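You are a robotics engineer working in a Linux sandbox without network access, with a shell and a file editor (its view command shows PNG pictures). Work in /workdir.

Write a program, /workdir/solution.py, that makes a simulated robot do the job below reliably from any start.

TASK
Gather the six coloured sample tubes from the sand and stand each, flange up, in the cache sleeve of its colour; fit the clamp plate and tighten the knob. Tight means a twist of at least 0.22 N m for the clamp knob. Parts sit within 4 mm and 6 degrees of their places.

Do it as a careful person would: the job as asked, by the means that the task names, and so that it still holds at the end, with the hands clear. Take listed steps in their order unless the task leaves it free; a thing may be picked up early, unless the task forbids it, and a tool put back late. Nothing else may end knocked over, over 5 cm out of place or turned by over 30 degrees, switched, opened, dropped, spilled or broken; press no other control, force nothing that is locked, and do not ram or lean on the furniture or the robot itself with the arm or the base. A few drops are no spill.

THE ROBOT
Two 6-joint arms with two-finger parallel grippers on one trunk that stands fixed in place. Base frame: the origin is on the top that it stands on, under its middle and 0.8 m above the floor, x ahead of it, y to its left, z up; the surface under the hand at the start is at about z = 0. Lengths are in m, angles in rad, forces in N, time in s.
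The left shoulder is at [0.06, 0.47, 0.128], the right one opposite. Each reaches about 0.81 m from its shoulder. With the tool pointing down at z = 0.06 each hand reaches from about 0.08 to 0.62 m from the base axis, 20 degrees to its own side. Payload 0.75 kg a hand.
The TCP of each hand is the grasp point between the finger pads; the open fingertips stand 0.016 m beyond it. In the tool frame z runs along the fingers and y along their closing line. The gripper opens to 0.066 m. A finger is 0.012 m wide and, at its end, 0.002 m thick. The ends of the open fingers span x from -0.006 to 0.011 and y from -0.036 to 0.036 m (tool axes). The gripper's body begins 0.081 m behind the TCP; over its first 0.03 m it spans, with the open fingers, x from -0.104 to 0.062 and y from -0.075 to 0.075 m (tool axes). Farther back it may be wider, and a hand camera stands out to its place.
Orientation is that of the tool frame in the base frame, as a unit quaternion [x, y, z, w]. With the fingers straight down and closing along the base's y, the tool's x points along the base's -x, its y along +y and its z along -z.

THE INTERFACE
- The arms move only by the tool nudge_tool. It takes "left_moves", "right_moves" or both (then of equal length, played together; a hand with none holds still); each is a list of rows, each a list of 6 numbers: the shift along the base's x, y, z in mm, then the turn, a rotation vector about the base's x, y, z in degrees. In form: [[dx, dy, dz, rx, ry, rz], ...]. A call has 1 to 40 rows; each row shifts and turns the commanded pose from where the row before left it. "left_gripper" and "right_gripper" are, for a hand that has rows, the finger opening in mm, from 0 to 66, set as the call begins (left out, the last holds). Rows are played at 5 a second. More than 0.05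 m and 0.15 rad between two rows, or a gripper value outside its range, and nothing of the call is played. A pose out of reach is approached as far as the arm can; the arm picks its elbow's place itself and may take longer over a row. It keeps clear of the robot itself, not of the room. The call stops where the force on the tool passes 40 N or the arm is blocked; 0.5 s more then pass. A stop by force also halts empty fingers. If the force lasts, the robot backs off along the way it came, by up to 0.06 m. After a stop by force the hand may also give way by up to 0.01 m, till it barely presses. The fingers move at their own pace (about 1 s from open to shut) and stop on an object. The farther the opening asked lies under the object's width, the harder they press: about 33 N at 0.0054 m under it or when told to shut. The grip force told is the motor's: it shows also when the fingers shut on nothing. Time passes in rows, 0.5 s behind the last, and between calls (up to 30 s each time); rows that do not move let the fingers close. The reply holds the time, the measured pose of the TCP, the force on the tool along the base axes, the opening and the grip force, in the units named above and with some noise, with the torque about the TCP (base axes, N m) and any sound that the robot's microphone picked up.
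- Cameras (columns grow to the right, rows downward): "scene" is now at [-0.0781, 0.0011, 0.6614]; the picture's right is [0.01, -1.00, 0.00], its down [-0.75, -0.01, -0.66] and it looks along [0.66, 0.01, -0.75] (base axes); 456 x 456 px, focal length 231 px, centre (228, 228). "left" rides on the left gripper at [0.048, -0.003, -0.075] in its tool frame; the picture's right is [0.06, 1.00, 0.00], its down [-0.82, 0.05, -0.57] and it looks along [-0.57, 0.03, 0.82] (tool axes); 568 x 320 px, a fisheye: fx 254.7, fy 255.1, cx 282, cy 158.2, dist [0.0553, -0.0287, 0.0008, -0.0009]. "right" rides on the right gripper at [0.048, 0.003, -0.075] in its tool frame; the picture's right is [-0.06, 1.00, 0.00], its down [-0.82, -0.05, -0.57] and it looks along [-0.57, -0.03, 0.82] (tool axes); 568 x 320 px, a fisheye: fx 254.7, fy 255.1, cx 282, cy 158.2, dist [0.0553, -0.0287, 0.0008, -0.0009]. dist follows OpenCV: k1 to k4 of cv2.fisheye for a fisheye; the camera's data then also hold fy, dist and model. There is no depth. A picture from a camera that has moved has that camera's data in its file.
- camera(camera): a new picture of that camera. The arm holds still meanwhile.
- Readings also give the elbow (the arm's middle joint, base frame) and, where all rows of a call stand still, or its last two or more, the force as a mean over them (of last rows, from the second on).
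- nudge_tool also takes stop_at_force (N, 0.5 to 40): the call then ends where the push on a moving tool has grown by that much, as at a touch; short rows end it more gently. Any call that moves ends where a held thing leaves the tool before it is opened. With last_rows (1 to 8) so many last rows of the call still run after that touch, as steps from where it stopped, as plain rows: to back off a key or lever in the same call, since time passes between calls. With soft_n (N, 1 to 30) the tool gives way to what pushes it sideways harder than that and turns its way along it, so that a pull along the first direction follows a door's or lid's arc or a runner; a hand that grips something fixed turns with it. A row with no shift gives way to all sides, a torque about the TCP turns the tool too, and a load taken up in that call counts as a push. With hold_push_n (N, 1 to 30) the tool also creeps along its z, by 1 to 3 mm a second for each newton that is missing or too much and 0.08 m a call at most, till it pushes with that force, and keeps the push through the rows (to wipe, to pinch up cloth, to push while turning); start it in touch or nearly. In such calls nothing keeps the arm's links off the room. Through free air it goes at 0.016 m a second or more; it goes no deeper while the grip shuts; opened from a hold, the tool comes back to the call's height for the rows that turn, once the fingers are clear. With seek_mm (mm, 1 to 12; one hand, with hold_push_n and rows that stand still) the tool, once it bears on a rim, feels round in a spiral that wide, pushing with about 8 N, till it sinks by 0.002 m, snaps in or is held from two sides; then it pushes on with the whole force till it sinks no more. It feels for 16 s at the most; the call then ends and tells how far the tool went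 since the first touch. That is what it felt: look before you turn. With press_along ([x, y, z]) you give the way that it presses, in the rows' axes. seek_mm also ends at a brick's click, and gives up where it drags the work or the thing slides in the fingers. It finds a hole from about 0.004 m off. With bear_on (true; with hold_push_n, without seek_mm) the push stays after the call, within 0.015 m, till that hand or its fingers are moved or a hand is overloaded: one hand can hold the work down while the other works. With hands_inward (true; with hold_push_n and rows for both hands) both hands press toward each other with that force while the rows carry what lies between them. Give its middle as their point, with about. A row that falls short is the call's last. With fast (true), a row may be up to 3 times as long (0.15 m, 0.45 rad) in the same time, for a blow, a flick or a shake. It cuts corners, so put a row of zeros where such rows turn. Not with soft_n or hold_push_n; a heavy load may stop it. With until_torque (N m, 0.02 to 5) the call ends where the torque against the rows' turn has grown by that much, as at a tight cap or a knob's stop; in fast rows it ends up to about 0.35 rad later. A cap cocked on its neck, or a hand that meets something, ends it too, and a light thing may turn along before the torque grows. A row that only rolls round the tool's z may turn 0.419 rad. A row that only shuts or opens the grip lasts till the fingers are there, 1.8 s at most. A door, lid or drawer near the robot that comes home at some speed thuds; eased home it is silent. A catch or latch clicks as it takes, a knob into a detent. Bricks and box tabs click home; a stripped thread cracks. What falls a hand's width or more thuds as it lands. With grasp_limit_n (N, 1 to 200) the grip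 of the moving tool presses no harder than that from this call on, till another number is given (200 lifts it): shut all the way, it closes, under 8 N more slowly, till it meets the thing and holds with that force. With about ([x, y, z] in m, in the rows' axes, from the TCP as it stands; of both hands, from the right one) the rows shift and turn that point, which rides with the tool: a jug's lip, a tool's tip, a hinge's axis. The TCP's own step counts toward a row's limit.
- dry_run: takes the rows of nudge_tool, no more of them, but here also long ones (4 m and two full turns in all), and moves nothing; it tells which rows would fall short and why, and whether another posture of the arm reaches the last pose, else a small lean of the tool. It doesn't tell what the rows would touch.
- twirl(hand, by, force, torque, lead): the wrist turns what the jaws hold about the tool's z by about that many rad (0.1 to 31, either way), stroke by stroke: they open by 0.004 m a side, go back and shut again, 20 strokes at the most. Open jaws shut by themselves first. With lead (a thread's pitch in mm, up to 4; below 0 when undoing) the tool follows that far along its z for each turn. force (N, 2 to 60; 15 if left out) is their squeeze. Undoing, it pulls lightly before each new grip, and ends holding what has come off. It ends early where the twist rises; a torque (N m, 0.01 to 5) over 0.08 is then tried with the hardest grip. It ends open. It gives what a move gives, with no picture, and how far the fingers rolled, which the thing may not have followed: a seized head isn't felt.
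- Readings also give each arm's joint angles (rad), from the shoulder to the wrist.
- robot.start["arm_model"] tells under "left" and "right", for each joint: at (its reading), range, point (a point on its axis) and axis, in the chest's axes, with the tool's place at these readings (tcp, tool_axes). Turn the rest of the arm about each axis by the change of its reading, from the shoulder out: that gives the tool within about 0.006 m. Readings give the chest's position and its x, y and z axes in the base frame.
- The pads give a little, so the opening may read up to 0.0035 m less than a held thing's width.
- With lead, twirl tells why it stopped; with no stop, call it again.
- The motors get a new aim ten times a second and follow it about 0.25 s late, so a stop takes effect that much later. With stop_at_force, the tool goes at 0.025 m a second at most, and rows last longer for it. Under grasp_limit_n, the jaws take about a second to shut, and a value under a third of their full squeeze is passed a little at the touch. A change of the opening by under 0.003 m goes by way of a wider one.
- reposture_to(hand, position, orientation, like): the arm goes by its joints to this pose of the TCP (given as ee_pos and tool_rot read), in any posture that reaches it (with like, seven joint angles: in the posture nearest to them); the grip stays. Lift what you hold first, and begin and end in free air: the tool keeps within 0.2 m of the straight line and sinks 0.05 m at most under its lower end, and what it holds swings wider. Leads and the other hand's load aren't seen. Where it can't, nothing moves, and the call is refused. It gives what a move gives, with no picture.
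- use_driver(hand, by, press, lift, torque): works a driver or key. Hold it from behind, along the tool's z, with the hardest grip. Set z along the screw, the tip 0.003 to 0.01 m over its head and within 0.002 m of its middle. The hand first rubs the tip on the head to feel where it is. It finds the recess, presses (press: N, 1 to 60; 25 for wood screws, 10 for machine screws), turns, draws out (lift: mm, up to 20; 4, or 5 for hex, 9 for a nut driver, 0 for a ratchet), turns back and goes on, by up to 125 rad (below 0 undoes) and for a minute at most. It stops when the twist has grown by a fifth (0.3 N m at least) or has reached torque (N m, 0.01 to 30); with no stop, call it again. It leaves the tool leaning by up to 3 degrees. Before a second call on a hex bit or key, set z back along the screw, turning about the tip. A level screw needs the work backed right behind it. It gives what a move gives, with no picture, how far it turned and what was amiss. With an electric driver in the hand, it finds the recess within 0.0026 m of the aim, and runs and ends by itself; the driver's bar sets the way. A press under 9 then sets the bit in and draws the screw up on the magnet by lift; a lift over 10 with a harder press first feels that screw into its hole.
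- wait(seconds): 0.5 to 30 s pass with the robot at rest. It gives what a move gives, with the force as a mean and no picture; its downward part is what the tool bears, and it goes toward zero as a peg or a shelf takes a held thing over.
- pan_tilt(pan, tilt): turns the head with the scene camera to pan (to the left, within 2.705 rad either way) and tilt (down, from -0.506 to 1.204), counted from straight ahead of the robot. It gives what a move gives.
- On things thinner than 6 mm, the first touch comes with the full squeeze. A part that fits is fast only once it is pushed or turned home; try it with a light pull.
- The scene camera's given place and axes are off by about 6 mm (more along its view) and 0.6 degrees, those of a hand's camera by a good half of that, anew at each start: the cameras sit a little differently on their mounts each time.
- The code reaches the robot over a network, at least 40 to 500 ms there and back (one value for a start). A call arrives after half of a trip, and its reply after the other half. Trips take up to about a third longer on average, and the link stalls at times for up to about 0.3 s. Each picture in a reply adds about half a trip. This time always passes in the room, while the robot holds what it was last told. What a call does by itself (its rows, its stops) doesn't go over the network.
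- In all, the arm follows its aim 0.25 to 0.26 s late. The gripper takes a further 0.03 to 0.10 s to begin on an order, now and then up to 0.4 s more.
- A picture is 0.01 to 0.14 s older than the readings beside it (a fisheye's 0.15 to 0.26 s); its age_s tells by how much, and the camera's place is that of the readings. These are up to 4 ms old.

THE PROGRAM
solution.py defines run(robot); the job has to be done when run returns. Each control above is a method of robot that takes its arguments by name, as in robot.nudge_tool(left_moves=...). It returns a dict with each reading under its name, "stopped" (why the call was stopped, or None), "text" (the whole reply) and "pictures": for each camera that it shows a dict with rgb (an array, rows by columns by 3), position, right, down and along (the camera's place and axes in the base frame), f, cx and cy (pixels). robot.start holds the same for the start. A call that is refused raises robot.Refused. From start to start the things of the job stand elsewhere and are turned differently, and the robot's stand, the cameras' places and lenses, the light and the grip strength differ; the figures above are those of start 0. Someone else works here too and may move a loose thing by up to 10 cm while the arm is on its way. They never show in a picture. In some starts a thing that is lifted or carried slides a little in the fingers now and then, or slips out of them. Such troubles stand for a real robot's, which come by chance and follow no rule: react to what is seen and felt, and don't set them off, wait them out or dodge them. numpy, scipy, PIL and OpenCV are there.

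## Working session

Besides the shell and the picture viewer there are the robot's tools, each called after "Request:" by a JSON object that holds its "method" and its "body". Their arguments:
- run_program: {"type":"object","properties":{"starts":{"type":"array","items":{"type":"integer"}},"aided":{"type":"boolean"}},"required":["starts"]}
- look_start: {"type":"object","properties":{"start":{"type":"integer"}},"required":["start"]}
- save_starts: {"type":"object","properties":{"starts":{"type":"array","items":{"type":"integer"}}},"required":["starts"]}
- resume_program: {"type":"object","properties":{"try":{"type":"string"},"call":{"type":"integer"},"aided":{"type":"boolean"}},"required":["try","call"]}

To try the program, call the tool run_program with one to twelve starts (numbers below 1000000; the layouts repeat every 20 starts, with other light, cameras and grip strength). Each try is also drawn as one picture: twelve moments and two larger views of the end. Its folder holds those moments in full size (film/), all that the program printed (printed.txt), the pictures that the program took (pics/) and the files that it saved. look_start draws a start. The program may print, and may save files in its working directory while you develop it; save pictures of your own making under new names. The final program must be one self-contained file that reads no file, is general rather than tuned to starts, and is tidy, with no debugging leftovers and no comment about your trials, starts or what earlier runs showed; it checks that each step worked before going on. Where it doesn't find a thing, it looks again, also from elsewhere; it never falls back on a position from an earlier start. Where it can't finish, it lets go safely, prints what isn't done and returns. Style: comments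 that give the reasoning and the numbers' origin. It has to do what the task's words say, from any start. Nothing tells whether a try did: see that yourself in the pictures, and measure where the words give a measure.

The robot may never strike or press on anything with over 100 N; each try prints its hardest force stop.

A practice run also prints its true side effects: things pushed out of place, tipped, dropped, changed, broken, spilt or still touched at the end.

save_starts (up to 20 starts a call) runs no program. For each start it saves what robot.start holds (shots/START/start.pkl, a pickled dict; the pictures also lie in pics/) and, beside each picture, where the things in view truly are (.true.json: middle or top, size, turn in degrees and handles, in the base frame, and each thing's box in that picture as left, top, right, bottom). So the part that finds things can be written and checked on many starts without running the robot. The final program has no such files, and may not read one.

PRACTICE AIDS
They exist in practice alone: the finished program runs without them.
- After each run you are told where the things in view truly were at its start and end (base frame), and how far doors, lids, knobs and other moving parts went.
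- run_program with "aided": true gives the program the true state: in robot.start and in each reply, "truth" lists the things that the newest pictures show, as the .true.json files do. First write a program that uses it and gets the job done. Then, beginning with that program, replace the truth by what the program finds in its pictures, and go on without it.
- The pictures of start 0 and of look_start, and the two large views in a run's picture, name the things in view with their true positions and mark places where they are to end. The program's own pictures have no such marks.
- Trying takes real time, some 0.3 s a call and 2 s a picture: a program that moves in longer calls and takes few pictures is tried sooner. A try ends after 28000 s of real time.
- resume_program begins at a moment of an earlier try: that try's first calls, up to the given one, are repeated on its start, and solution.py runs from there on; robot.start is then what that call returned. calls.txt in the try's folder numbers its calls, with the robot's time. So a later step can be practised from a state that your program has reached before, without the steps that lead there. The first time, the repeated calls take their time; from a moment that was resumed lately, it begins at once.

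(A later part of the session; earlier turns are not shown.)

```bash
cd /workdir && ls && cat build.sh && wc -l src/* dev/* && cat src/a_geometry.py src/b_things.py
```

```text
build.sh
dev
pics
runs
shots
solution.py
src
start0
v
#!/bin/bash
# usage: build.sh            -> final solution;  build.sh dev/x.py -> with debug hooks and that run()
cd /workdir
if [ -z "$1" ]; then cat src/[0-9a-z]_*.py > solution.py; else cat src/[0-9a-z]_*.py dev/debug.py "$@" > solution.py; fi
python -m pyflakes solution.py 2>/dev/null | head; python -c "import ast;ast.parse(open('solution.py').read())"; wc -l solution.py
   202 src/a_geometry.py
    99 src/b_things.py
   322 src/c_vision.py
   147 src/d_arm.py
   131 src/e_cell.py
   174 src/f_sight.py
   121 src/g_hands.py
   159 src/h_tubes.py
    79 dev/c1.pkl
    71 dev/c2.pkl
    18 dev/cal.py
    22 dev/col.py
   144 dev/d1.pkl
    17 dev/dbg.py
   107 dev/debug.py
    23 dev/e1.py
    17 dev/e2.py
    11 dev/e3.py
    50 dev/exp_base.py
    12 dev/fake.py
    16 dev/geo.py
    61 dev/kin.py
     4 dev/m.py
     8 dev/m2.py
    12 dev/mont.py
    24 dev/t.py
    13 dev/t2.py
     8 dev/t3.py
   124 dev/vis.py
    12 dev/x1.py
     9 dev/x2.py
    25 dev/x3.py
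  2242 total
import itertools
import math

import cv2
import numpy as np
from scipy.optimize import least_squares
from scipy.spatial import ConvexHull
from scipy.spatial.transform import Rotation

MM = 0.001
DEG = math.pi / 180
UP = np.array([0.0, 0.0, 1.0])


class Trouble(Exception):
    """A step did not work; the caller may look again and retry."""


# ---------------------------------------------------------------- poses (4 x 4 matrices)

def unit(v):
    return np.asarray(v, float) / (np.linalg.norm(v) + 1e-12)


def turn(v):
    """Rotation matrix of a rotation vector."""
    x, y, z = v
    a = math.sqrt(x * x + y * y + z * z) + 1e-12
    k = np.array([[0, -z, y], [z, 0, -x], [-y, x, 0]]) / a
    return np.eye(3) + math.sin(a) * k + (1 - math.cos(a)) * k @ k


def rotvec(rot):
    return Rotation.from_matrix(rot).as_rotvec()


def pose(rot=np.eye(3), at=(0, 0, 0)):
    T = np.eye(4)
    T[:3, :3], T[:3, 3] = rot, at
    return T


def inverse(T):
    return pose(T[:3, :3].T, -T[:3, 3] @ T[:3, :3])


def apply(T, points):
    return np.asarray(points) @ T[:3, :3].T + T[:3, 3]


def shift(x=0.0, y=0.0, z=0.0):
    return pose(at=(x, y, z))


def spin(angle):
    return pose(turn((0, 0, angle)))


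def small(d):
    """The pose made of a shift d[:3] and a rotation vector d[3:6]."""
    return pose(turn(d[3:6]), d[:3])


def frame(z, x, at=(0, 0, 0)):
    """The pose with this z axis and its x axis as near to x as can be."""
    z = unit(z)
    x = unit(x - z * np.dot(x, z))
    return pose(np.c_[x, np.cross(z, x), z], at)


def heading(azimuth, pitch=0.0):
    """Unit vector along an azimuth, dipping under the horizon by pitch."""
    return np.array([math.cos(azimuth) * math.cos(pitch), math.sin(azimuth) * math.cos(pitch), -math.sin(pitch)])


def aimed(azimuth, pitch, at=(0, 0, 0)):
    """Tool pose along heading(azimuth, pitch), jaws closing level, hand camera underneath."""
    return frame(heading(azimuth, pitch), heading(azimuth, pitch + 90 * DEG), at)


def between(A, B, part):
    return pose(turn(part * rotvec(B[:3, :3] @ A[:3, :3].T)) @ A[:3, :3], A[:3, 3] + part * (B[:3, 3] - A[:3, 3]))


def lean(T):
    """Angle between a pose's z axis and the vertical."""
    return math.acos(np.clip(T[2, 2], -1, 1))


def ramp(x, zero, one):
    return np.clip((x - zero) / (one - zero), 0, 1)


# ---------------------------------------------------------------- the arms

# Links and ranges of robot.start["arm_model"], turned back to zero angles. The ranges are cut by
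# 0.1 to 0.2 rad for the joints' zero errors, and the wrist keeps 0.3 rad from its straight,
# singular posture, through which nudge_tool does not follow.
SIDE = {"left": 1, "right": -1}
UPPER_ARM, FOREARM, HAND = np.array([0.0595, 0.0, 0.3]), 0.3, 0.1998
LOW = np.array([0.0, -1.7, 0.50, -2.8, 0.30, -2.75])
HIGH = np.array([1.9, 1.12, 2.9, 2.8, 2.10, 2.75])


def shoulder(hand):
    return np.array([0.06, 0.47 * SIDE[hand], 0.128])


def forward(hand, q):
    """Tool pose, elbow and wrist centre at the joint angles q."""
    s = SIDE[hand]
    base = turn((0, 0, -s * q[0]))
    elbow = shoulder(hand) + base @ turn((0, q[1], 0)) @ UPPER_ARM
    rot = base @ turn((0, q[1] + q[2], 0))
    wrist = elbow + FOREARM * rot[:, 2]
    rot = rot @ turn((0, 0, -s * q[3])) @ turn((0, q[4], 0)) @ turn((0, 0, -s * q[5]))
    return pose(rot, wrist + HAND * rot[:, 2]), elbow, wrist


def tool_at(hand, q):
    return forward(hand, q)[0]


def solve(hand, T, slack=0.0):
    """Joint angles for a tool pose (elbow up, wrist bent down), or None if out of range."""
    s = SIDE[hand]
    w = T[:3, 3] - HAND * T[:3, 2] - shoulder(hand)
    upper, kink = np.linalg.norm(UPPER_ARM), math.atan2(UPPER_ARM[0], UPPER_ARM[2])
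    c = (w @ w - upper ** 2 - FOREARM ** 2) / (2 * upper * FOREARM)
    if abs(c) > 1:
        return None
    bend, azimuth = math.acos(c), math.atan2(w[1], w[0])
    q2 = (math.atan2(math.hypot(w[0], w[1]), w[2]) - kink
          - math.atan2(FOREARM * math.sin(bend), upper + FOREARM * c))
    m = (turn((0, 0, azimuth)) @ turn((0, q2 + bend + kink, 0))).T @ T[:3, :3]
    q = np.array([-s * azimuth, q2, bend + kink, -s * math.atan2(m[1, 2], m[0, 2]),
                  math.acos(np.clip(m[2, 2], -1, 1)), -s * math.atan2(m[2, 1], -m[2, 0])])
    return q if np.all((q >= LOW - slack) & (q <= HIGH + slack)) else None


def leeway(q):
    """How far the nearest joint is from the end of its working range."""
    return min((q - LOW).min(), (HIGH - q).min())


class Hull:
    """Convex piece of the gripper, from boxes (x0, x1, y0, y1, z) in mm that it is stretched over."""

    def __init__(self, *sections):
        self.corners = MM * np.array([(x, y, s[4]) for s in sections for x in s[:2] for y in s[2:4]], float)
        self.planes = np.unique(ConvexHull(self.corners).equations.round(6), axis=0)

    def distance(self, points):
        return (points @ self.planes[:, :3].T + self.planes[:, 3]).max(1)

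    def cuts(self, origin, points):
        """Which of the lines from origin to the points pass through the piece."""
        start = self.planes[:, :3] @ origin + self.planes[:, 3]
        rate = (points - origin) @ self.planes[:, :3].T + 1e-12
        t = -start / rate
        return np.where(rate < 0, t, 0).max(1, initial=0) < np.where(rate > 0, t, 1).min(1, initial=1)


# The gripper in tool axes: the task's figures, completed from side views by the other hand's camera.
FINGERS = {s: Hull((-6, 11, 0, 3 * s, 16), (-27, 33, 0, 28 * s, -47), (-21, 21, 0, 30 * s, -73)) for s in (1, -1)}
HOUSING = [Hull((-23, 23, -76, 76, -73), (-23, 23, -76, 76, -101)),
           Hull((20, 64, -10, 10, -73), (20, 64, -10, 10, -97)),
           Hull((-115, -35, -28, 28, -96), (-115, -35, -28, 28, -140)),
           Hull((-38, 38, -38, 38, -101), (-38, 38, -38, 38, -225))]


def gripper(T, opening):
    """The gripper's pieces with their poses."""
    return [(FINGERS[s], T @ shift(y=s * opening / 2)) for s in (1, -1)] + [(h, T) for h in HOUSING]


def beads(a, b, radius):
    """Balls (x, y, z, radius) that fill a rod from a to b."""
    n = 2 + int(np.linalg.norm(np.subtract(b, a)) / (0.9 * radius))
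    return np.c_[np.linspace(a, b, n), np.full(n, radius)]


def moved(T, balls):
    return np.c_[apply(T, balls[:, :3]), balls[:, 3]]


def gap(balls, others):
    if not len(balls) or not len(others):
        return 1.0
    square = (balls[:, :3] ** 2).sum(1)[:, None] + (others[:, :3] ** 2).sum(1) - 2 * balls[:, :3] @ others[:, :3].T
    return (np.sqrt(np.maximum(square, 0)) - balls[:, 3:] - others[:, 3]).min()


def arm_balls(hand, q, opening):
    """A whole arm as an obstacle for the other one."""
    T, elbow, wrist = forward(hand, q)
    y = opening / 2
    rods = [((0, s * y, 0.01), (0, s * (y + 0.014), -0.04), 0.018) for s in (1, -1)]
    rods += [((0, -y - 0.014, -0.055), (0, y + 0.014, -0.055), 0.033), ((0, -0.06, -0.087), (0, 0.06, -0.087), 0.03),
             ((0.05, 0, -0.085), (-0.09, 0, -0.12), 0.034), ((0, 0, -0.1), (0, 0, -0.2), 0.05)]
    return np.vstack([moved(T, np.vstack([beads(*r) for r in rods])),
                      beads(wrist, elbow, 0.045), beads(elbow, shoulder(hand), 0.05)])


# ---------------------------------------------------------------- the things, as stacks of cones

COLOURS = ["green", "blue", "purple", "red", "orange", "yellow"]  # the sleeves' order round the post
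PAINTS = COLOURS + ["grey", "dark", "hole"]


class Shape:
    """Cut cones along z: (x, y, z0, z1, r0, r1) in mm, paint, and the weight of their edges in a fit."""

    def __init__(self, parts):
        self.size = MM * np.array([p[:6] for p in parts], float)
        self.paint = np.array([PAINTS.index(p[6]) for p in parts])
        self.weight = np.array([p[7] for p in parts], float)

    def points(self, part, along, angle):
        x, y, z0, z1, r0, r1 = self.size[part].T
        r = r0 + along * (r1 - r0)
        return np.c_[x + r * np.cos(angle), y + r * np.sin(angle), z0 + along * (z1 - z0)]

    def cast(self, eye, rays):
        """Distance to the first part that each ray meets (9 m for none), and that part."""
        x, y, z0, z1, r0, r1 = self.size.T
        slope = (r1 - r0) / (z1 - z0)
        ox, oy, r = eye[0] - x, eye[1] - y, r0 + slope * (eye[2] - z0)
        dx, dy, dz = rays[:, :1], rays[:, 1:2], rays[:, 2:] + 1e-12
        a, b = dx * dx + dy * dy - (slope * dz) ** 2 + 1e-12, dx * ox + dy * oy - r * slope * dz
        root = b * b - a * (ox * ox + oy * oy - r * r)
        t = (-b - np.sqrt(np.maximum(root, 0))) / a
        z = eye[2] + t * dz
        t = np.where((root > 0) & (t > 0) & (z >= z0) & (z <= z1), t, 9.0)
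        for level, radius in ((z0, r0), (z1, r1)):
            u = (level - eye[2]) / dz
            t = np.where((u > 0) & (u < t) & ((ox + u * dx) ** 2 + (oy + u * dy) ** 2 <= radius ** 2), u, t)
        return t.min(1), t.argmin(1)

    def outline(self, eye, density):
        """Samples (part, along, angle, is a flank) on rims and flanks, density of them per radian of view."""
        rows = [np.zeros((0, 4))]
        for k in np.flatnonzero(self.weight):
            x, y, z0, z1, r0, r1 = self.size[k]
            view = eye - (x, y, (z0 + z1) / 2)
            per_m, aside = density / np.linalg.norm(view), math.hypot(view[0], view[1]) + 1e-9
            for end, r in ((0, r0), (1, r1))[int(z1 - z0 < 0.3 * MM):]:
                n = int(np.clip(2 * math.pi * r * per_m, 10, 160))
                rows.append(np.c_[np.full(n, k), np.full(n, end), np.arange(n) * 2 * math.pi / n, np.zeros(n)])
            c = (r0 + (r1 - r0) * (eye[2] - z0) / (z1 - z0)) / aside
            n = int((z1 - z0) * per_m * aside / np.linalg.norm(view))
            for s in (1, -1) if abs(c) < 1 and n else ():
                angle = math.atan2(view[1], view[0]) + s * math.acos(c)
                rows.append(np.c_[np.full(n, k), (np.arange(n) + 0.5) / n, np.full(n, angle), np.ones(n)])
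        part, along, angle, flank = np.vstack(rows).T
        return part.astype(int), along, angle, flank


# Sizes were measured by fitting these shapes to hand camera pictures, with the plate's 150 mm as the scale.
# The cache's origin is on the sand under the post, its x axis points to the green sleeve.
RING, FLOOR, MOUTH, SHOULDER, STUD_TOP = 60 * MM, 30 * MM, 147.8 * MM, 221 * MM, 267 * MM
SLEEVES = {c: RING * heading(i * 60 * DEG) for i, c in enumerate(COLOURS)}
CACHE = Shape([part for c, (x, y, _) in ((c, at / MM) for c, at in SLEEVES.items())
               for part in ((x, y, 128.4, 147.8, 17.2, 17.2, c, 1), (x, y, 34.9, 128.4, 14.4, 14.4, "grey", 0.5),
                            (x, y, 30, 34.9, 18.8, 18.8, c, 0.5))]
              + [(0, 0, 30, 221, 6, 6, "grey", 0.5), (0, 0, 221, 267, 3.6, 3.6, "grey", 0.5)])
# A tube's origin is its tip, and z points to the flange.
TUBE_LENGTH = 195 * MM
TUBES = {c: Shape([(0, 0, 0, 4, 8, 11, "grey", 0.5), (0, 0, 4, 18, 11, 11, "grey", 0.7),
                   (0, 0, 18, 24, 9.5, 9.5, "dark", 0.7), (0, 0, 24, 116, 10, 10, c, 1),
                   (0, 0, 116, 130, 9.5, 9.5, "dark", 0.7), (0, 0, 130, 143, 13.5, 13.5, c, 1),
                   (0, 0, 143, 148, 9.5, 9.5, "dark", 0), (0, 0, 148, 151, 13, 13, "grey", 0),
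                   (0, 0, 151, 168, 13.5, 13.5, c, 1), (0, 0, 168, 183, 13, 13, "grey", 0.5),
                   (0, 0, 183, 195, 13, 20.5, "grey", 0.3)]) for c in COLOURS}
# The origins of plate and knob are the middles of their undersides.
PLATE_HEIGHT, KNOB_HEIGHT = 20 * MM, 24 * MM
PLATE = Shape([(0, 0, 0, 3.7, 75, 75, "yellow", 1), (0, 0, 3.7, 20, 15, 15, "yellow", 1),
               (0, 0, 20, 20.1, 4.5, 4.5, "hole", 1)])
KNOB = Shape([(0, 0, 0, 24, 19.5, 19.5, "dark", 1), (0, 0, 24, 24.1, 4, 4, "hole", 1)])
SHAPES = {**TUBES, "plate": PLATE, "knob": KNOB}


def disc_balls(x, y, z, radius, ball):
    rings = np.arange(radius - ball, -ball / 2, -1.6 * ball)
    return np.array([(x + r * math.cos(a), y + r * math.sin(a), z, ball) for r in rings
                     for a in np.linspace(0, 2 * math.pi, 1 + int(5 * abs(r) / ball), endpoint=False)])


# The same things as balls, for keeping clear of them. The cache's foot spans three circles.
FOOT = [(0, 0, 0.085), (0, 0.1675, 0.030), (-0.082, 0.087, 0.022)]
FOOT_BALLS = np.vstack([disc_balls(*(a + k * np.subtract(b, a))[:2], 0.015, a[2] + k * (b[2] - a[2]), 0.015)
                        for a, b, k in ((FOOT[0], FOOT[1], 0), (FOOT[0], FOOT[1], 0.6), (FOOT[0], FOOT[1], 1),
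                                        (FOOT[2], FOOT[0], 0), (FOOT[2], FOOT[0], 0.3), (FOOT[2], FOOT[1], 0.4))])
SLEEVE_BALLS = {c: np.vstack([beads(at + FLOOR * UP, at + (MOUTH - 0.015) * UP, 0.017),
                              disc_balls(at[0], at[1], MOUTH - 0.005, 0.018, 0.005)]) for c, at in SLEEVES.items()}
POST_BALLS = beads(FLOOR * UP, (STUD_TOP - 0.005) * UP, 0.0065)
TUBE_BALLS = np.vstack([beads(0.011 * UP, 0.125 * UP, 0.011), beads(0.135 * UP, 0.18 * UP, 0.014),
                        disc_balls(0, 0, 0.190, 0.021, 0.005)])
BALLS = {**{c: TUBE_BALLS for c in COLOURS},
         "plate": np.vstack([disc_balls(0, 0, -0.002, 0.076, 0.006), disc_balls(0, 0, 0.012, 0.016, 0.008)]),
         "knob": np.vstack([disc_balls(0, 0, z, 0.021, 0.007) for z in (0.007, 0.017)])}
```

```bash
cd /workdir && cat src/c_vision.py
```

```text
# ---------------------------------------------------------------- pictures

# Per paint: hue, the hue errors that count fully and not at all, the saturations that count not at all
# and fully. The sand shares the hue of orange, so that one needs the most saturation.
HUES = {"red": (356, 9, 15, 0.35, 0.55), "orange": (28, 10, 15, 0.50, 0.65), "yellow": (52, 10, 16, 0.30, 0.50),
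        "green": (130, 30, 45, 0.20, 0.40), "blue": (220, 14, 22, 0.35, 0.55), "purple": (275, 24, 34, 0.25, 0.45)}


def likeness(rgb):
    """For each of PAINTS, how much each colour looks like it (0 to 1)."""
    hsv = cv2.cvtColor(np.ascontiguousarray(rgb, np.float32).reshape(-1, 1, 3), cv2.COLOR_RGB2HSV)
    h, s, v = np.moveaxis(hsv.reshape(rgb.shape), -1, 0)

    def off(hue):
        return np.abs((h - hue + 180) % 360 - 180)

    maps = [ramp(off(hue), none, full) * ramp(s, s0, s1) * ramp(v, 0.10, 0.22)
            for hue, full, none, s0, s1 in (HUES[c] for c in COLOURS)]
    grey = np.where(off(30) < 45, ramp(s, 0.32, 0.14), ramp(s, 0.5, 0.3)) * ramp(v, 0.15, 0.3)
    return np.stack(maps + [grey, ramp(v, 0.62, 0.35) * ramp(s * v, 0.22, 0.12), ramp(v, 0.7, 0.4)]).astype(np.float32)


def sample(image, uv):
    flat = np.asarray(uv, np.float32).reshape(-1, uv.shape[-2], 2)
    values = cv2.remap(image, flat, None, cv2.INTER_LINEAR, borderMode=cv2.BORDER_REPLICATE)
    return values.reshape(uv.shape[:-1] + image.shape[2:])


class Lens:
    """Pinhole or fisheye projection between camera axes and pixels."""

    def __init__(self, data):
        self.focal = np.array([data["f"], data.get("fy", data["f"])])
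        self.centre = np.array([data["cx"], data["cy"]])
        self.bend = np.r_[np.asarray(data["dist"])[::-1], 1.0] if "dist" in data else None
        self.size = np.array(data["rgb"].shape[1::-1])

    def pixels(self, points):
        if self.bend is None:
            return self.centre + self.focal * points[..., :2] / np.maximum(points[..., 2:], 1e-3)
        r = np.linalg.norm(points[..., :2], axis=-1, keepdims=True) + 1e-12
        angle = np.arctan2(r, points[..., 2:])
        return self.centre + self.focal * points[..., :2] / r * angle * np.polyval(self.bend, angle ** 2)

    def rays(self, uv):
        xy = (uv - self.centre) / self.focal
        r = np.linalg.norm(xy, axis=-1, keepdims=True) + 1e-12
        angle = np.arctan(r)
        if self.bend is not None:
            for _ in range(6):
                angle = r / np.polyval(self.bend, angle ** 2)
        return np.concatenate([np.sin(angle) * xy / r, np.cos(angle)], -1)

    def shows(self, points, border=3):
        """Which points fall into the picture; a fisheye's corners are black from 60 degrees off its axis."""
        uv = self.pixels(points)
        ahead = points[..., 2] > 0.5 * np.linalg.norm(points, axis=-1)
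        return ahead & np.all((uv > border) & (uv < self.size - 1 - border), -1)


def told_pose(data):
    return pose(np.c_[data["right"], data["down"], data["along"]], data["position"])


def hidden(pieces, eye, points):
    """Which points the gripper pieces hide from the eye."""
    mask = np.zeros(len(points), bool)
    for hull, T in pieces:
        back = inverse(T)
        mask |= hull.cuts(apply(back, eye), apply(back, points))
    return mask


def first_hit(bodies, eye, rays):
    """Distance, paint and body (-1 for none) that each ray meets first among the (shape, pose) bodies."""
    far, paint, body = np.full(len(rays), 9.0), np.full(len(rays), -1), np.full(len(rays), -1)
    for i, (shape, T) in enumerate(bodies):
        t, part = shape.cast(apply(inverse(T), eye), rays @ T[:3, :3])
        nearer = t < far
        far[nearer], paint[nearer], body[nearer] = t[nearer], shape.paint[part[nearer]], i
    return far, paint, body


class View:
    """A camera's lens and pose, with the gripper pieces that may be in its way."""

    def __init__(self, lens, camera, pieces):
        self.lens, self.camera, self.pieces = lens, camera, pieces

    def look_from(self, camera):
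        """Correct the camera's pose; the grippers keep their places in the picture."""
        change = camera @ inverse(self.camera)
        self.camera, self.pieces = camera, [(hull, change @ T) for hull, T in self.pieces]

    def pixels(self, points):
        return self.lens.pixels(apply(inverse(self.camera), points))

    def rays(self, uv):
        return self.lens.rays(uv) @ self.camera[:3, :3].T

    def sees(self, points, bodies=(), depth=3 * MM):
        """Which points are in the picture and at most depth behind the surface of a body."""
        eye = self.camera[:3, 3]
        ok = self.lens.shows(apply(inverse(self.camera), points))
        ok[ok] = ~hidden(self.pieces, eye, points[ok])
        far = np.linalg.norm(points[ok] - eye, axis=1)
        ok[ok] = first_hit(bodies, eye, (points[ok] - eye) / far[:, None])[0] > far - depth
        return ok


class Picture(View):
    def __init__(self, data, camera, pieces):
        super().__init__(Lens(data), camera, pieces)
        self.rgb = data["rgb"].astype(np.float32) / 255
        self.like = likeness(self.rgb)


class Edges:
    """Points on one body's outline where the paint changes, each with the three likeliest edges near it."""

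    def __init__(self, picture, bodies, index, reach):
        shape, T = bodies[index]
        eye = picture.camera[:3, 3]
        part, along, angle, flank = shape.outline(apply(inverse(T), eye), picture.lens.focal[0] / 2.5)
        local = shape.points(part, along, angle)
        keep = picture.sees(apply(T, local), bodies)
        part, along, angle, flank, local = (a[keep] for a in (part, along, angle, flank, local))
        uv = picture.pixels(apply(T, local))
        tangent = picture.pixels(apply(T, shape.points(part, along + flank * 1e-3, angle + (1 - flank) * 1e-3))) - uv
        tangent /= np.linalg.norm(tangent, axis=1, keepdims=True) + 1e-12
        normal = np.c_[tangent[:, 1], -tangent[:, 0]]
        # An edge is of use only with one paint for 1.5 px on either side of it.
        a2, a, b, b2 = (first_hit(bodies, eye, picture.rays(uv + e * normal))[1] for e in (-1.5, -0.3, 0.3, 1.5))
        own = shape.paint[part]
        normal[b == own] *= -1
        keep = (a != b) & (a == a2) & (b == b2) & ((a == own) | (b == own))
        beyond = np.where(b == own, a, b)[keep]
        self.local, self.uv, self.normal = local[keep], uv[keep], normal[keep]
        self.weight, self.paint, self.free = shape.weight[part[keep]], own[keep], beyond < 0
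        self.offset = self.score = np.zeros((0, 3))
        if keep.any():
            self.search(picture, tangent[keep], beyond, reach)

    def search(self, picture, tangent, beyond, reach):
        """Score each peak of contrast along the normals by the paints 2 px before and behind it."""
        s = np.arange(-reach - 2, reach + 2.01, 0.5)
        line = self.uv[:, None] + s[:, None] * self.normal[:, None]
        profile = sum(sample(picture.rgb, line + e * tangent[:, None]) for e in (-1, 0, 1)) / 3
        like, rows = likeness(profile), np.arange(len(line))
        inner, outer = like[self.paint, rows], np.where(self.free[:, None], 1, like[beyond, rows])
        g = np.linalg.norm(profile[:, 2:] - profile[:, :-2], axis=2)
        g = (g[:, :-2] + 2 * g[:, 1:-1] + g[:, 2:]) / 4
        g0, g1, g2 = g[:, 1:-3], g[:, 2:-2], g[:, 3:-1]
        # A colour has to end at its edge; grey may go on as bright sand, and a hole lies in a dark knob.
        ends = np.array([1.0] * len(COLOURS) + [0.8, 0.8, 0.0])[self.paint, None]
        score = (((g1 > g0) & (g1 >= g2)) * g1 / (g1 + 0.05) * (0.05 + inner[:, :-8])
                 * (1.05 - ends * inner[:, 8:]) * (0.3 + 0.7 * outer[:, 8:]))
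        offset = s[4:-4] + np.clip(0.25 * (g0 - g2) / np.minimum(g0 - 2 * g1 + g2, -1e-6), -0.5, 0.5)
        best = np.argsort(-score, 1)[:, :3]
        self.offset, self.score = np.take_along_axis(offset, best, 1), np.take_along_axis(score, best, 1)

    def match(self, at, blur):
        """The offset that each point is drawn to from at, and how firmly."""
        p = self.score * np.exp(-0.5 * ((self.offset - at[:, None]) / blur) ** 2)
        total = p.sum(1)
        return (p * self.offset).sum(1) / (total + 1e-12), self.weight * total / (total + 0.1)


class Fit:
    """Least squares fit of outlines to a picture's edges.

    place(x) gives the camera's pose and the (shape, pose) bodies for the unknowns x, which are drawn to zero
    with the standard deviations spread. The first count bodies are fitted, the rest only hide things.
    Each body has one more unknown, the width by which blur and glare swell its outline.
    """

    def __init__(self, picture, place, spread, count=1, reaches=(10, 6, 3, 3)):
        n = len(spread)
        prior = np.diag(np.r_[spread, [0.5] * count] ** -2.0)
        x = np.zeros(n + count)
        for reach in reaches:
            camera, bodies = place(x[:n])
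            picture.look_from(camera)
            edges = [Edges(picture, bodies, i, reach) for i in range(count)]
            slopes = [np.zeros((len(e.uv), n + count)) for e in edges]
            for k in range(n):
                camera, bodies = place(x[:n] + 1e-5 * np.eye(n)[k])
                for e, J, (_, T) in zip(edges, slopes, bodies):
                    uv = picture.lens.pixels(apply(inverse(camera) @ T, e.local))
                    J[:, k] = ((uv - e.uv) * e.normal).sum(1) / 1e-5
            for i, (e, J) in enumerate(zip(edges, slopes)):
                J[:, n + i] = e.free
            start = np.r_[x[:n], np.zeros(count)]
            for blur in np.geomspace(reach / 2, max(0.7, reach / 6), 8):
                info, pull = np.zeros_like(prior), np.zeros(n + count)
                for e, J in zip(edges, slopes):
                    target, weight = e.match(J @ (x - start), blur)
                    # Neighbouring points err alike, so five of them count as one.
                    weighted = J.T * weight / (5 * blur ** 2)
                    info += weighted @ J
                    pull += weighted @ (target + J @ start)
                x = np.linalg.solve(info + prior, pull)
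        self.x = x[:n]
        self.camera, self.bodies = place(self.x)
        picture.look_from(self.camera)
        self.covariance = np.linalg.inv(info + prior)[:n, :n]
        # Per body: how many outline points found their edge, and which share of those in view that is.
        self.found = [e.match(J @ (x - start), 0.8)[1].sum() for e, J in zip(edges, slopes)]
        self.share = [found / (e.weight.sum() + 5) for found, e in zip(self.found, edges)]


def swing_onto(picture, bodies, span=60):
    """Turn the camera by up to span pixels, so that the bodies' colours fall on the picture's."""
    v, u = np.mgrid[0:picture.lens.size[1]:2, 0:picture.lens.size[0]:2]
    uv = np.stack([u, v], -1).reshape(-1, 2).astype(float)
    paint = first_hit(bodies, picture.camera[:3, 3], picture.rays(uv))[1].reshape(u.shape)
    pad, total = span // 2, np.zeros((span + 1, span + 1))
    for i in range(len(COLOURS)):
        mask = (paint == i).astype(np.float32)
        image = np.pad(picture.like[i, ::2, ::2], pad)
        template = 1.5 * mask - 0.5 * cv2.dilate(mask, np.ones((5, 5)))
        total += cv2.matchTemplate(image, template, cv2.TM_CCORR) / (mask.sum() + 30)
    coloured = ((paint >= 0) & (paint < len(COLOURS))).ravel()
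    if coloured.any():
        middle = uv[coloured].mean(0)
        seen = middle + 2 * (np.array(np.unravel_index(total.argmax(), total.shape))[::-1] - pad)
        picture.look_from(picture.camera @ pose(turn(np.cross(*picture.lens.rays(np.array([seen, middle]))))))


class Plan:
    """The picture redrawn as seen from above, for things at height z within the arms' working area."""

    CELL = 3.5 * MM

    def __init__(self, picture, z, bodies=()):
        x, y = np.meshgrid(np.arange(0.1, 0.72, self.CELL), np.arange(-0.54, 0.54, self.CELL), indexing="ij")
        self.points = np.stack([x, y, np.full_like(x, z)], -1)
        self.picture, self.uv = picture, picture.pixels(self.points)
        coarse = self.points[::2, ::2]
        seen = picture.sees(coarse.reshape(-1, 3), bodies).reshape(coarse.shape[:2])
        self.seen = np.kron(seen, np.ones((2, 2)))[:x.shape[0], :x.shape[1]].astype(np.float32)

    @classmethod
    def stencil(cls, radius):
        n = int(radius / cls.CELL)
        return np.mgrid[-n:n + 1, -n:n + 1] * cls.CELL

    def paint(self, name):
        return sample(self.picture.like[PAINTS.index(name)], self.uv) * self.seen

    @staticmethod
    def contrast(image, inner, outer):
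        """For each cell, the image's mean under the inner stencil less that under the outer one."""
        return cv2.filter2D(image, -1, (inner / inner.sum() - outer / outer.sum()).astype(np.float32))

    def peaks(self, score, count):
        """The cells of the highest peaks that lie at least 40 mm apart."""
        tops = np.argwhere((score == cv2.dilate(score, np.ones((23, 23)))) & (score > 0.12))
        return sorted(map(tuple, tops), key=lambda cell: -score[cell])[:count]


def spot_cache(picture):
    """Rough pose of the cache, where the six collars' colours form their ring, or None."""
    plan = Plan(picture, MOUTH - 8 * MM)
    r = np.hypot(*Plan.stencil(0.035))
    blobs = {c: np.clip(Plan.contrast(plan.paint(c), r < 0.017, (r > 0.026) & (r < 0.035)), 0, 0.6) for c in COLOURS}
    yaws = np.arange(0, 360, 4) * DEG
    scores = np.array([sum(np.roll(blobs[c], -np.round(apply(spin(yaw), at)[:2] / Plan.CELL).astype(int), (0, 1))
                           for c, at in SLEEVES.items()) for yaw in yaws])
    k, i, j = np.unravel_index(scores.argmax(), scores.shape)
    # A collar scores 0.6 at most, so this takes three of them.
    return shift(*plan.points[i, j, :2]) @ spin(yaws[k]) if scores.max() > 1.4 else None


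def lying(x, y, yaw):
    """A tube with its middle at x, y: it rests on its 11 mm tip and 20.5 mm flange, so it rises by 3 degrees."""
    return frame(heading(yaw, -3 * DEG), -UP, (x, y, 16 * MM)) @ shift(z=-TUBE_LENGTH / 2)


def spot_tube(plan, colour, count):
    """Rough poses of a lying tube by its coloured stretches, each with the flange at either end."""
    x, y = Plan.stencil(0.105)
    shape, image, yaws, scores = TUBES[colour], plan.paint(colour), np.arange(0, 360, 6) * DEG, []
    painted = shape.size[shape.paint == PAINTS.index(colour)]
    for yaw in yaws:
        along = x * math.cos(yaw) + y * math.sin(yaw) + TUBE_LENGTH / 2
        aside = np.abs(y * math.cos(yaw) - x * math.sin(yaw))
        mask = sum((along > z0) & (along < z1) & (aside < r) for _, _, z0, z1, r, _ in painted)
        scores.append(Plan.contrast(image, mask, (along > 0) & (along < TUBE_LENGTH) & (aside < 0.024) & (mask == 0)))
    scores = np.array(scores)
    poses = []
    for cell in plan.peaks(scores.max(0), count):
        near = np.linalg.norm(plan.points - plan.points[cell], axis=2) < 0.05
        best = scores[:, cell[0], cell[1]].argmax()
        for k in (best, (best + len(yaws) // 2) % len(yaws)):
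            poses.append(lying(*plan.points[near][scores[k][near].argmax(), :2], yaws[k]))
    return poses


def spot_disc(plan, paint, radius, count):
    """Rough middles of round patches of one paint in the plan's plane."""
    r = np.hypot(*Plan.stencil(radius + 0.015))
    score = Plan.contrast(plan.paint(paint), r < radius, (r > radius + 0.005) & (r < radius + 0.015))
    return [plan.points[cell] for cell in plan.peaks(score, count)]


def fit_thing(picture, shape, guess, spread, others=(), reaches=(10, 6, 3, 3)):
    """Pose of one thing with the camera's pose taken as known.

    spread: shifts in m along the base's axes, then turns about them round the thing's middle.
    """
    middle = shift(*apply(guess, shape.size[:, 3].max() / 2 * UP))
    camera = picture.camera
    return Fit(picture, lambda x: (camera, [(shape, middle @ small(x) @ inverse(middle) @ guess), *others]),
               spread, 1, reaches)


def fit_camera(picture, camera, bodies, spread, reaches=(10, 6, 3, 3)):
    """Pose of the camera from the first body, whose pose is taken as known."""
    return Fit(picture, lambda x: (camera @ small(x), bodies), np.repeat(spread, 3), 1, reaches)
```

```bash
cd /workdir && cat src/d_arm.py src/e_cell.py
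```

```text
# ---------------------------------------------------------------- moving an arm

OPEN = 66 * MM
# Half the width of each joint's dead band: the aim has to lead by this much before friction lets go.
PLAY = np.array([6, 8, 8, 4, 5, 4]) * 1e-3
# About how far hand and load move for each radian of a joint.
LEVER = np.array([0.55, 0.55, 0.45, 0.25, 0.3, 0.15])
# Points of the tool frame by which an error of the hand's pose is judged.
SPAN = 0.04 * np.array([[1, 0, 0], [-0.5, 0.87, 0], [-0.5, -0.87, 0]])


class Link:
    """The robot's calls, keeping the newest readings."""

    def __init__(self, robot):
        self.robot, self.reply = robot, robot.start

    def call(self, name, **arguments):
        try:
            reply = getattr(self.robot, name)(**arguments)
        except self.robot.Refused as refusal:
            raise Trouble(f"{name} was refused: {refusal}") from None
        if "left_joint angles" in reply:
            self.reply = reply
        return reply


def rows_between(A, B):
    """Rows of nudge_tool from one pose to the next, split to keep under its 0.05 m and 0.15 rad."""
    move, rot = B[:3, 3] - A[:3, 3], rotvec(B[:3, :3] @ A[:3, :3].T)
    n = 1 + int(max(np.linalg.norm(move) / 0.048, np.linalg.norm(rot) / 0.145))
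    return [(np.r_[move / MM, rot / DEG] / n).tolist()] * n


def line(hand, A, B):
    """Joint angles along the straight line between two tool poses, or None if it leaves the arm's range."""
    n = 2 + int(max(np.linalg.norm(B[:3, 3] - A[:3, 3]) / 0.015, np.linalg.norm(rotvec(B[:3, :3] @ A[:3, :3].T)) / 0.06))
    path = [solve(hand, between(A, B, part), 0.07) for part in np.linspace(0, 1, n)]
    return None if any(q is None for q in path) else path


class Arm:
    """One arm. Its angles and poses are true ones: the readings plus the calibrated zero errors."""

    def __init__(self, link, hand):
        self.link, self.hand = link, hand
        self.zero = np.zeros(6)
        picture = link.reply["pictures"][hand]
        self.lens = Lens(picture)
        self.mount = self.told_mount = inverse(self.tool) @ told_pose(picture)
        self.aim = None  # the pose that the robot is commanded to, while that is known
        self.sag = np.zeros(6)  # where the joints rest, less their aims, with friction left out
        self.load = self.grip = None  # name of what it holds, and that thing's pose in the tool frame

    def reading(self, name):
        return np.asarray(self.link.reply[f"{self.hand}_{name}"], float)

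    @property
    def q(self):
        return np.delete(self.reading("joint angles"), 2) + self.zero  # the third reading belongs to no joint

    @property
    def tool(self):
        return tool_at(self.hand, self.q)

    @property
    def width(self):
        return float(self.reading("grip_width"))

    def sync(self):
        """In free air: learn the commanded pose again, which a stop or a search leaves unknown."""
        if self.aim is None:
            q = self.q - self.zero - self.sag
            T = tool_at(self.hand, q)
            self.link.call("reposture_to", hand=self.hand, position=T[:3, 3].tolist(), like=np.insert(q, 2, 0).tolist(),
                           orientation=Rotation.from_matrix(T[:3, :3]).as_quat().tolist())
            self.aim = T

    def nudge(self, rows, opening=None, **options):
        """Play rows; returns why they were stopped, or None."""
        if opening is not None:
            options[self.hand + "_gripper"] = float(opening / MM)
        for first in range(0, len(rows), 40):
            reply = self.link.call("nudge_tool", **{self.hand + "_moves": rows[first:first + 40]}, **options)
            if reply["stopped"]:
                self.aim = None
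                return reply["stopped"]
        return None

    def jaws(self, opening):
        self.nudge([[0] * 6], opening)

    def follow(self, path, pace=1.0, free=True, **options):
        """Go through the joint angles of path, at 0.17 m/s times pace; returns why it was stopped, or None.

        Each joint's aim leads by its dead band. It ends in the band's middle, where the joint does not creep.
        Where the hand moved freely, the error that is left corrects the sag for the next move.
        """
        corners = [self.q, *path]
        dense = np.vstack([np.linspace(a, b, 1 + int(np.abs(b - a).max() / 0.03), endpoint=False)
                           for a, b in zip(corners, corners[1:])] + [path[-1]])
        poses = [tool_at(self.hand, q) for q in dense]
        steps = [max(np.linalg.norm(B[:3, 3] - A[:3, 3]) / 0.034, np.linalg.norm(rotvec(B[:3, :3] @ A[:3, :3].T)) / 0.12,
                     np.abs(b - a).max() / 0.2) for A, B, a, b in zip(poses, poses[1:], dense, dense[1:])]
        length = np.r_[0, np.cumsum(steps)] / pace
        # The speed builds up and dies down over three rows, since the joints overshoot a sudden stop.
        n = int(length[-1] + min(3.99, 2 + 4 * length[-1]))
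        time = np.r_[0, np.cumsum(np.minimum(np.minimum(np.arange(n) + 0.5, n - 0.5 - np.arange(n)), 3))]
        goals = np.array([np.interp(time / time[-1] * length[-1], length, joint) for joint in dense.T]).T
        rate = np.diff(goals, axis=0) / np.diff(time)[:, None] * time[-1]
        way = np.clip(rate / 0.0015, -1, 1)
        aims = goals[1:] + way * PLAY
        aims = [tool_at(self.hand, q - self.zero - self.sag) for q in (*aims, aims[-1], aims[-1], goals[-1])]
        known = self.aim is not None
        start = self.aim if known else tool_at(self.hand, self.q - self.zero)  # a stop sets the aim to the reading
        self.aim = aims[-1] if known else None
        stopped = self.nudge([row for A, B in zip([start] + aims, aims) for row in rows_between(A, B)], **options)
        if free and known and not stopped:
            error = np.clip(-self.correction(poses[-1], SPAN), -0.02, 0.02)
            self.sag = np.clip(self.sag + 0.7 * np.abs(way[-1]) * error, -0.06, 0.06)
        return stopped

    def glide(self, T, pace=0.5, free=True, **options):
        """Go straight to a tool pose."""
        path = line(self.hand, self.tool, T)
        if path is None:
            raise Trouble(f"the {self.hand} arm cannot go straight there")
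        return self.follow(path, pace, free, **options)

    def miss(self, T, points=SPAN):
        """How far the worst of these points of the tool frame is from where the pose T has it."""
        return np.linalg.norm(apply(self.tool, points) - apply(T, points), axis=1).max()

    def correction(self, T, points):
        """Small joint steps that bring the points to their places; steps that hardly move them are left out."""
        now = apply(self.tool, points).ravel()
        J = np.array([apply(tool_at(self.hand, self.q + d), points).ravel() - now for d in 1e-6 * np.eye(6)]).T / 1e-6
        return np.linalg.solve(J.T @ J + 0.03 ** 2 * np.eye(6), J.T @ (apply(T, points).ravel() - now))

    def settle(self, T, within, points=SPAN, tries=5):
        """In free air: correct until these points of the tool frame are within so much of their places."""
        for _ in range(tries):
            if self.miss(T, points) < within or self.follow([self.q + self.correction(T, points)], 0.5):
                break
        return self.miss(T, points)


# ---------------------------------------------------------------- what stands where, and the ways round it

MARGIN = 22 * MM  # kept clear on the way: friction and cut corners take the hand up to 10 mm off its path


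class Cell:
    """The two arms with what is known of the things round them."""

    def __init__(self, robot):
        self.link = Link(robot)
        self.arms = [Arm(self.link, hand) for hand in SIDE]
        self.cache = None
        self.things = {}  # poses of the things that no hand holds
        self.random = np.random.default_rng(0)

    def other(self, arm):
        return self.arms[1 - self.arms.index(arm)]

    def bodies(self, without=None):
        """Shapes and poses of all that is known, the cache first."""
        held = {arm.load: arm.tool @ arm.grip for arm in self.arms if arm.load}
        return [(CACHE, self.cache)] + [(SHAPES[n], T) for n, T in {**self.things, **held}.items() if n != without]

    def obstacles(self, without=()):
        """Balls of the cache and of the things that no hand holds."""
        if self.cache is None:
            return np.zeros((0, 4))
        fixed = {"foot": FOOT_BALLS, "post": POST_BALLS, **{c + " sleeve": b for c, b in SLEEVE_BALLS.items()}}
        return np.vstack([moved(self.cache, b) for n, b in fixed.items() if n not in without]
                         + [moved(T, BALLS[n]) for n, T in self.things.items() if n not in without])

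    @staticmethod
    def balls_of(arm, q=None):
        q = arm.q if q is None else q
        load = [moved(tool_at(arm.hand, q) @ arm.grip, BALLS[arm.load])] if arm.load else []
        return np.vstack([arm_balls(arm.hand, q, arm.width)] + load)

    @staticmethod
    def room(hand, q, opening, balls, load=None, sand=0.0):
        """Least gap between an arm, with the balls of its load, and the obstacles, the sand and the bounds."""
        T, elbow, wrist = forward(hand, q)
        near = balls[np.linalg.norm(balls[:, :3] - apply(T, -0.09 * UP), axis=1) - balls[:, 3] < 0.22]
        gaps, points = [gap(beads(wrist, elbow, 0.04), balls)], []
        for hull, place in gripper(T, opening):
            gaps.append((hull.distance(apply(inverse(place), near[:, :3])) - near[:, 3]).min(initial=0.08))
            points.append(np.c_[apply(place, hull.corners), np.zeros(len(hull.corners))])
        if load is not None:
            points.append(moved(T, load))
            gaps.append(gap(points[-1], balls))
        x, y, z, r = np.vstack(points).T
        # The head's mast stands behind the hands, and gear up to 0.25 m high beyond the shoulders.
        bounds = np.minimum(np.hypot(x, y) - 0.09, np.maximum(0.5 - np.abs(y), z - 0.25))
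        return min(*gaps, (np.minimum(z - sand, bounds) - r).min())

    def route(self, arm, goal, balls, opening):
        """Corners of a clear way in joint space (two random trees grown toward each other), or None."""
        load = moved(arm.grip, BALLS[arm.load]) if arm.load else None
        ends = np.array([arm.q, goal])
        spare = np.array([self.room(arm.hand, q, opening, balls, load) for q in ends])

        def length(a, b):
            return np.linalg.norm((b - a) * LEVER, axis=-1)

        def reach(a, b):
            """The last clear point from a toward b. Close to tight ends, less than the margin has to do."""
            part, last = 0.0, a
            while True:
                q = a + min(part, 1) * (b - a)
                need = min(MARGIN, (spare - 3 * MM + 0.12 * length(ends, q)).min())
                room = self.room(arm.hand, q, opening, balls, load)
                if room < need:
                    return last
                if part >= 1:
                    return b
                part, last = part + max(8 * MM, 0.7 * (room - need)) / (length(a, b) + 1e-9), q

        def grow(tree, target):
            near = min(tree, key=lambda branch: length(branch[-1], target))
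            tree.append(near + [reach(near[-1], target)])
            return tree[-1][-1]

        trees, target = ([[ends[0]]], [[goal]]), goal
        for turn_ in range(300):
            one, two = trees[::1 if turn_ % 2 == 0 else -1]
            tip = grow(one, target)
            if grow(two, tip) is tip:
                break
            scatter = self.random.normal(size=6) * (0.03 + 0.002 * turn_) / LEVER
            target = np.clip(ends[0] + self.random.random() * (goal - ends[0]) + scatter, LOW, HIGH)
        else:
            return None
        path = trees[0][-1] + trees[1][-1][-2::-1]
        for _ in range(30):  # cut corners between random points of the way
            if len(path) > 2:
                i, j = sorted(self.random.choice(len(path) - 1, 2, replace=False))
                a, b = (path[k] + self.random.choice([0, 1, self.random.random()]) * (path[k + 1] - path[k]) for k in (i, j))
                if reach(a, b) is b:
                    path = path[:i + 1] + [a, b] + path[j + 1:]
                    path = path[:1] + [q for p, q in zip(path, path[1:]) if length(p, q) > 1e-6]
        return path[1:] or [goal]

    def travel(self, arm, goal, opening=None, later=()):
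        """Take an arm through free air to the angles goal. The other arm makes way, also for the angles later."""
        other, width = self.other(arm), max(arm.width, opening or 0)
        arm.sync()
        if not other.load and any(gap(self.balls_of(arm, q), self.balls_of(other)) < 0.03 for q in (goal, *later)):
            self.park(other)
        for last in (False, True):
            # The robot keeps its arms apart by a margin of its own, which must not cut a move short.
            path = self.route(arm, goal, np.vstack([self.obstacles(), self.balls_of(other) + (0, 0, 0, 0.01)]), width)
            if path is not None:
                break
            if last or other.load:
                raise Trouble(f"no clear way for the {arm.hand} arm")
            self.park(other)
        stopped = arm.follow(path, 0.8 if arm.load else 1.0, opening=opening)
        if stopped or np.abs((arm.q - goal) * LEVER).max() > 0.03:
            arm.aim = None
            raise Trouble(f"the {arm.hand} arm did not get there: {stopped}")

    def park(self, arm):
        """Rest the hand high on its own side, out of the other's way and of the head camera's view."""
        side = SIDE[arm.hand]
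        goal = solve(arm.hand, aimed(-side * 40 * DEG, 90 * DEG, (0.25, side * 0.33, 0.3)))
        if np.abs(arm.q - goal).max() > 0.1:
            arm.sync()
            path = self.route(arm, goal, np.vstack([self.obstacles(), self.balls_of(self.other(arm))]), arm.width)
            if path is None or arm.follow(path):
                raise Trouble(f"the {arm.hand} arm cannot get clear")
```

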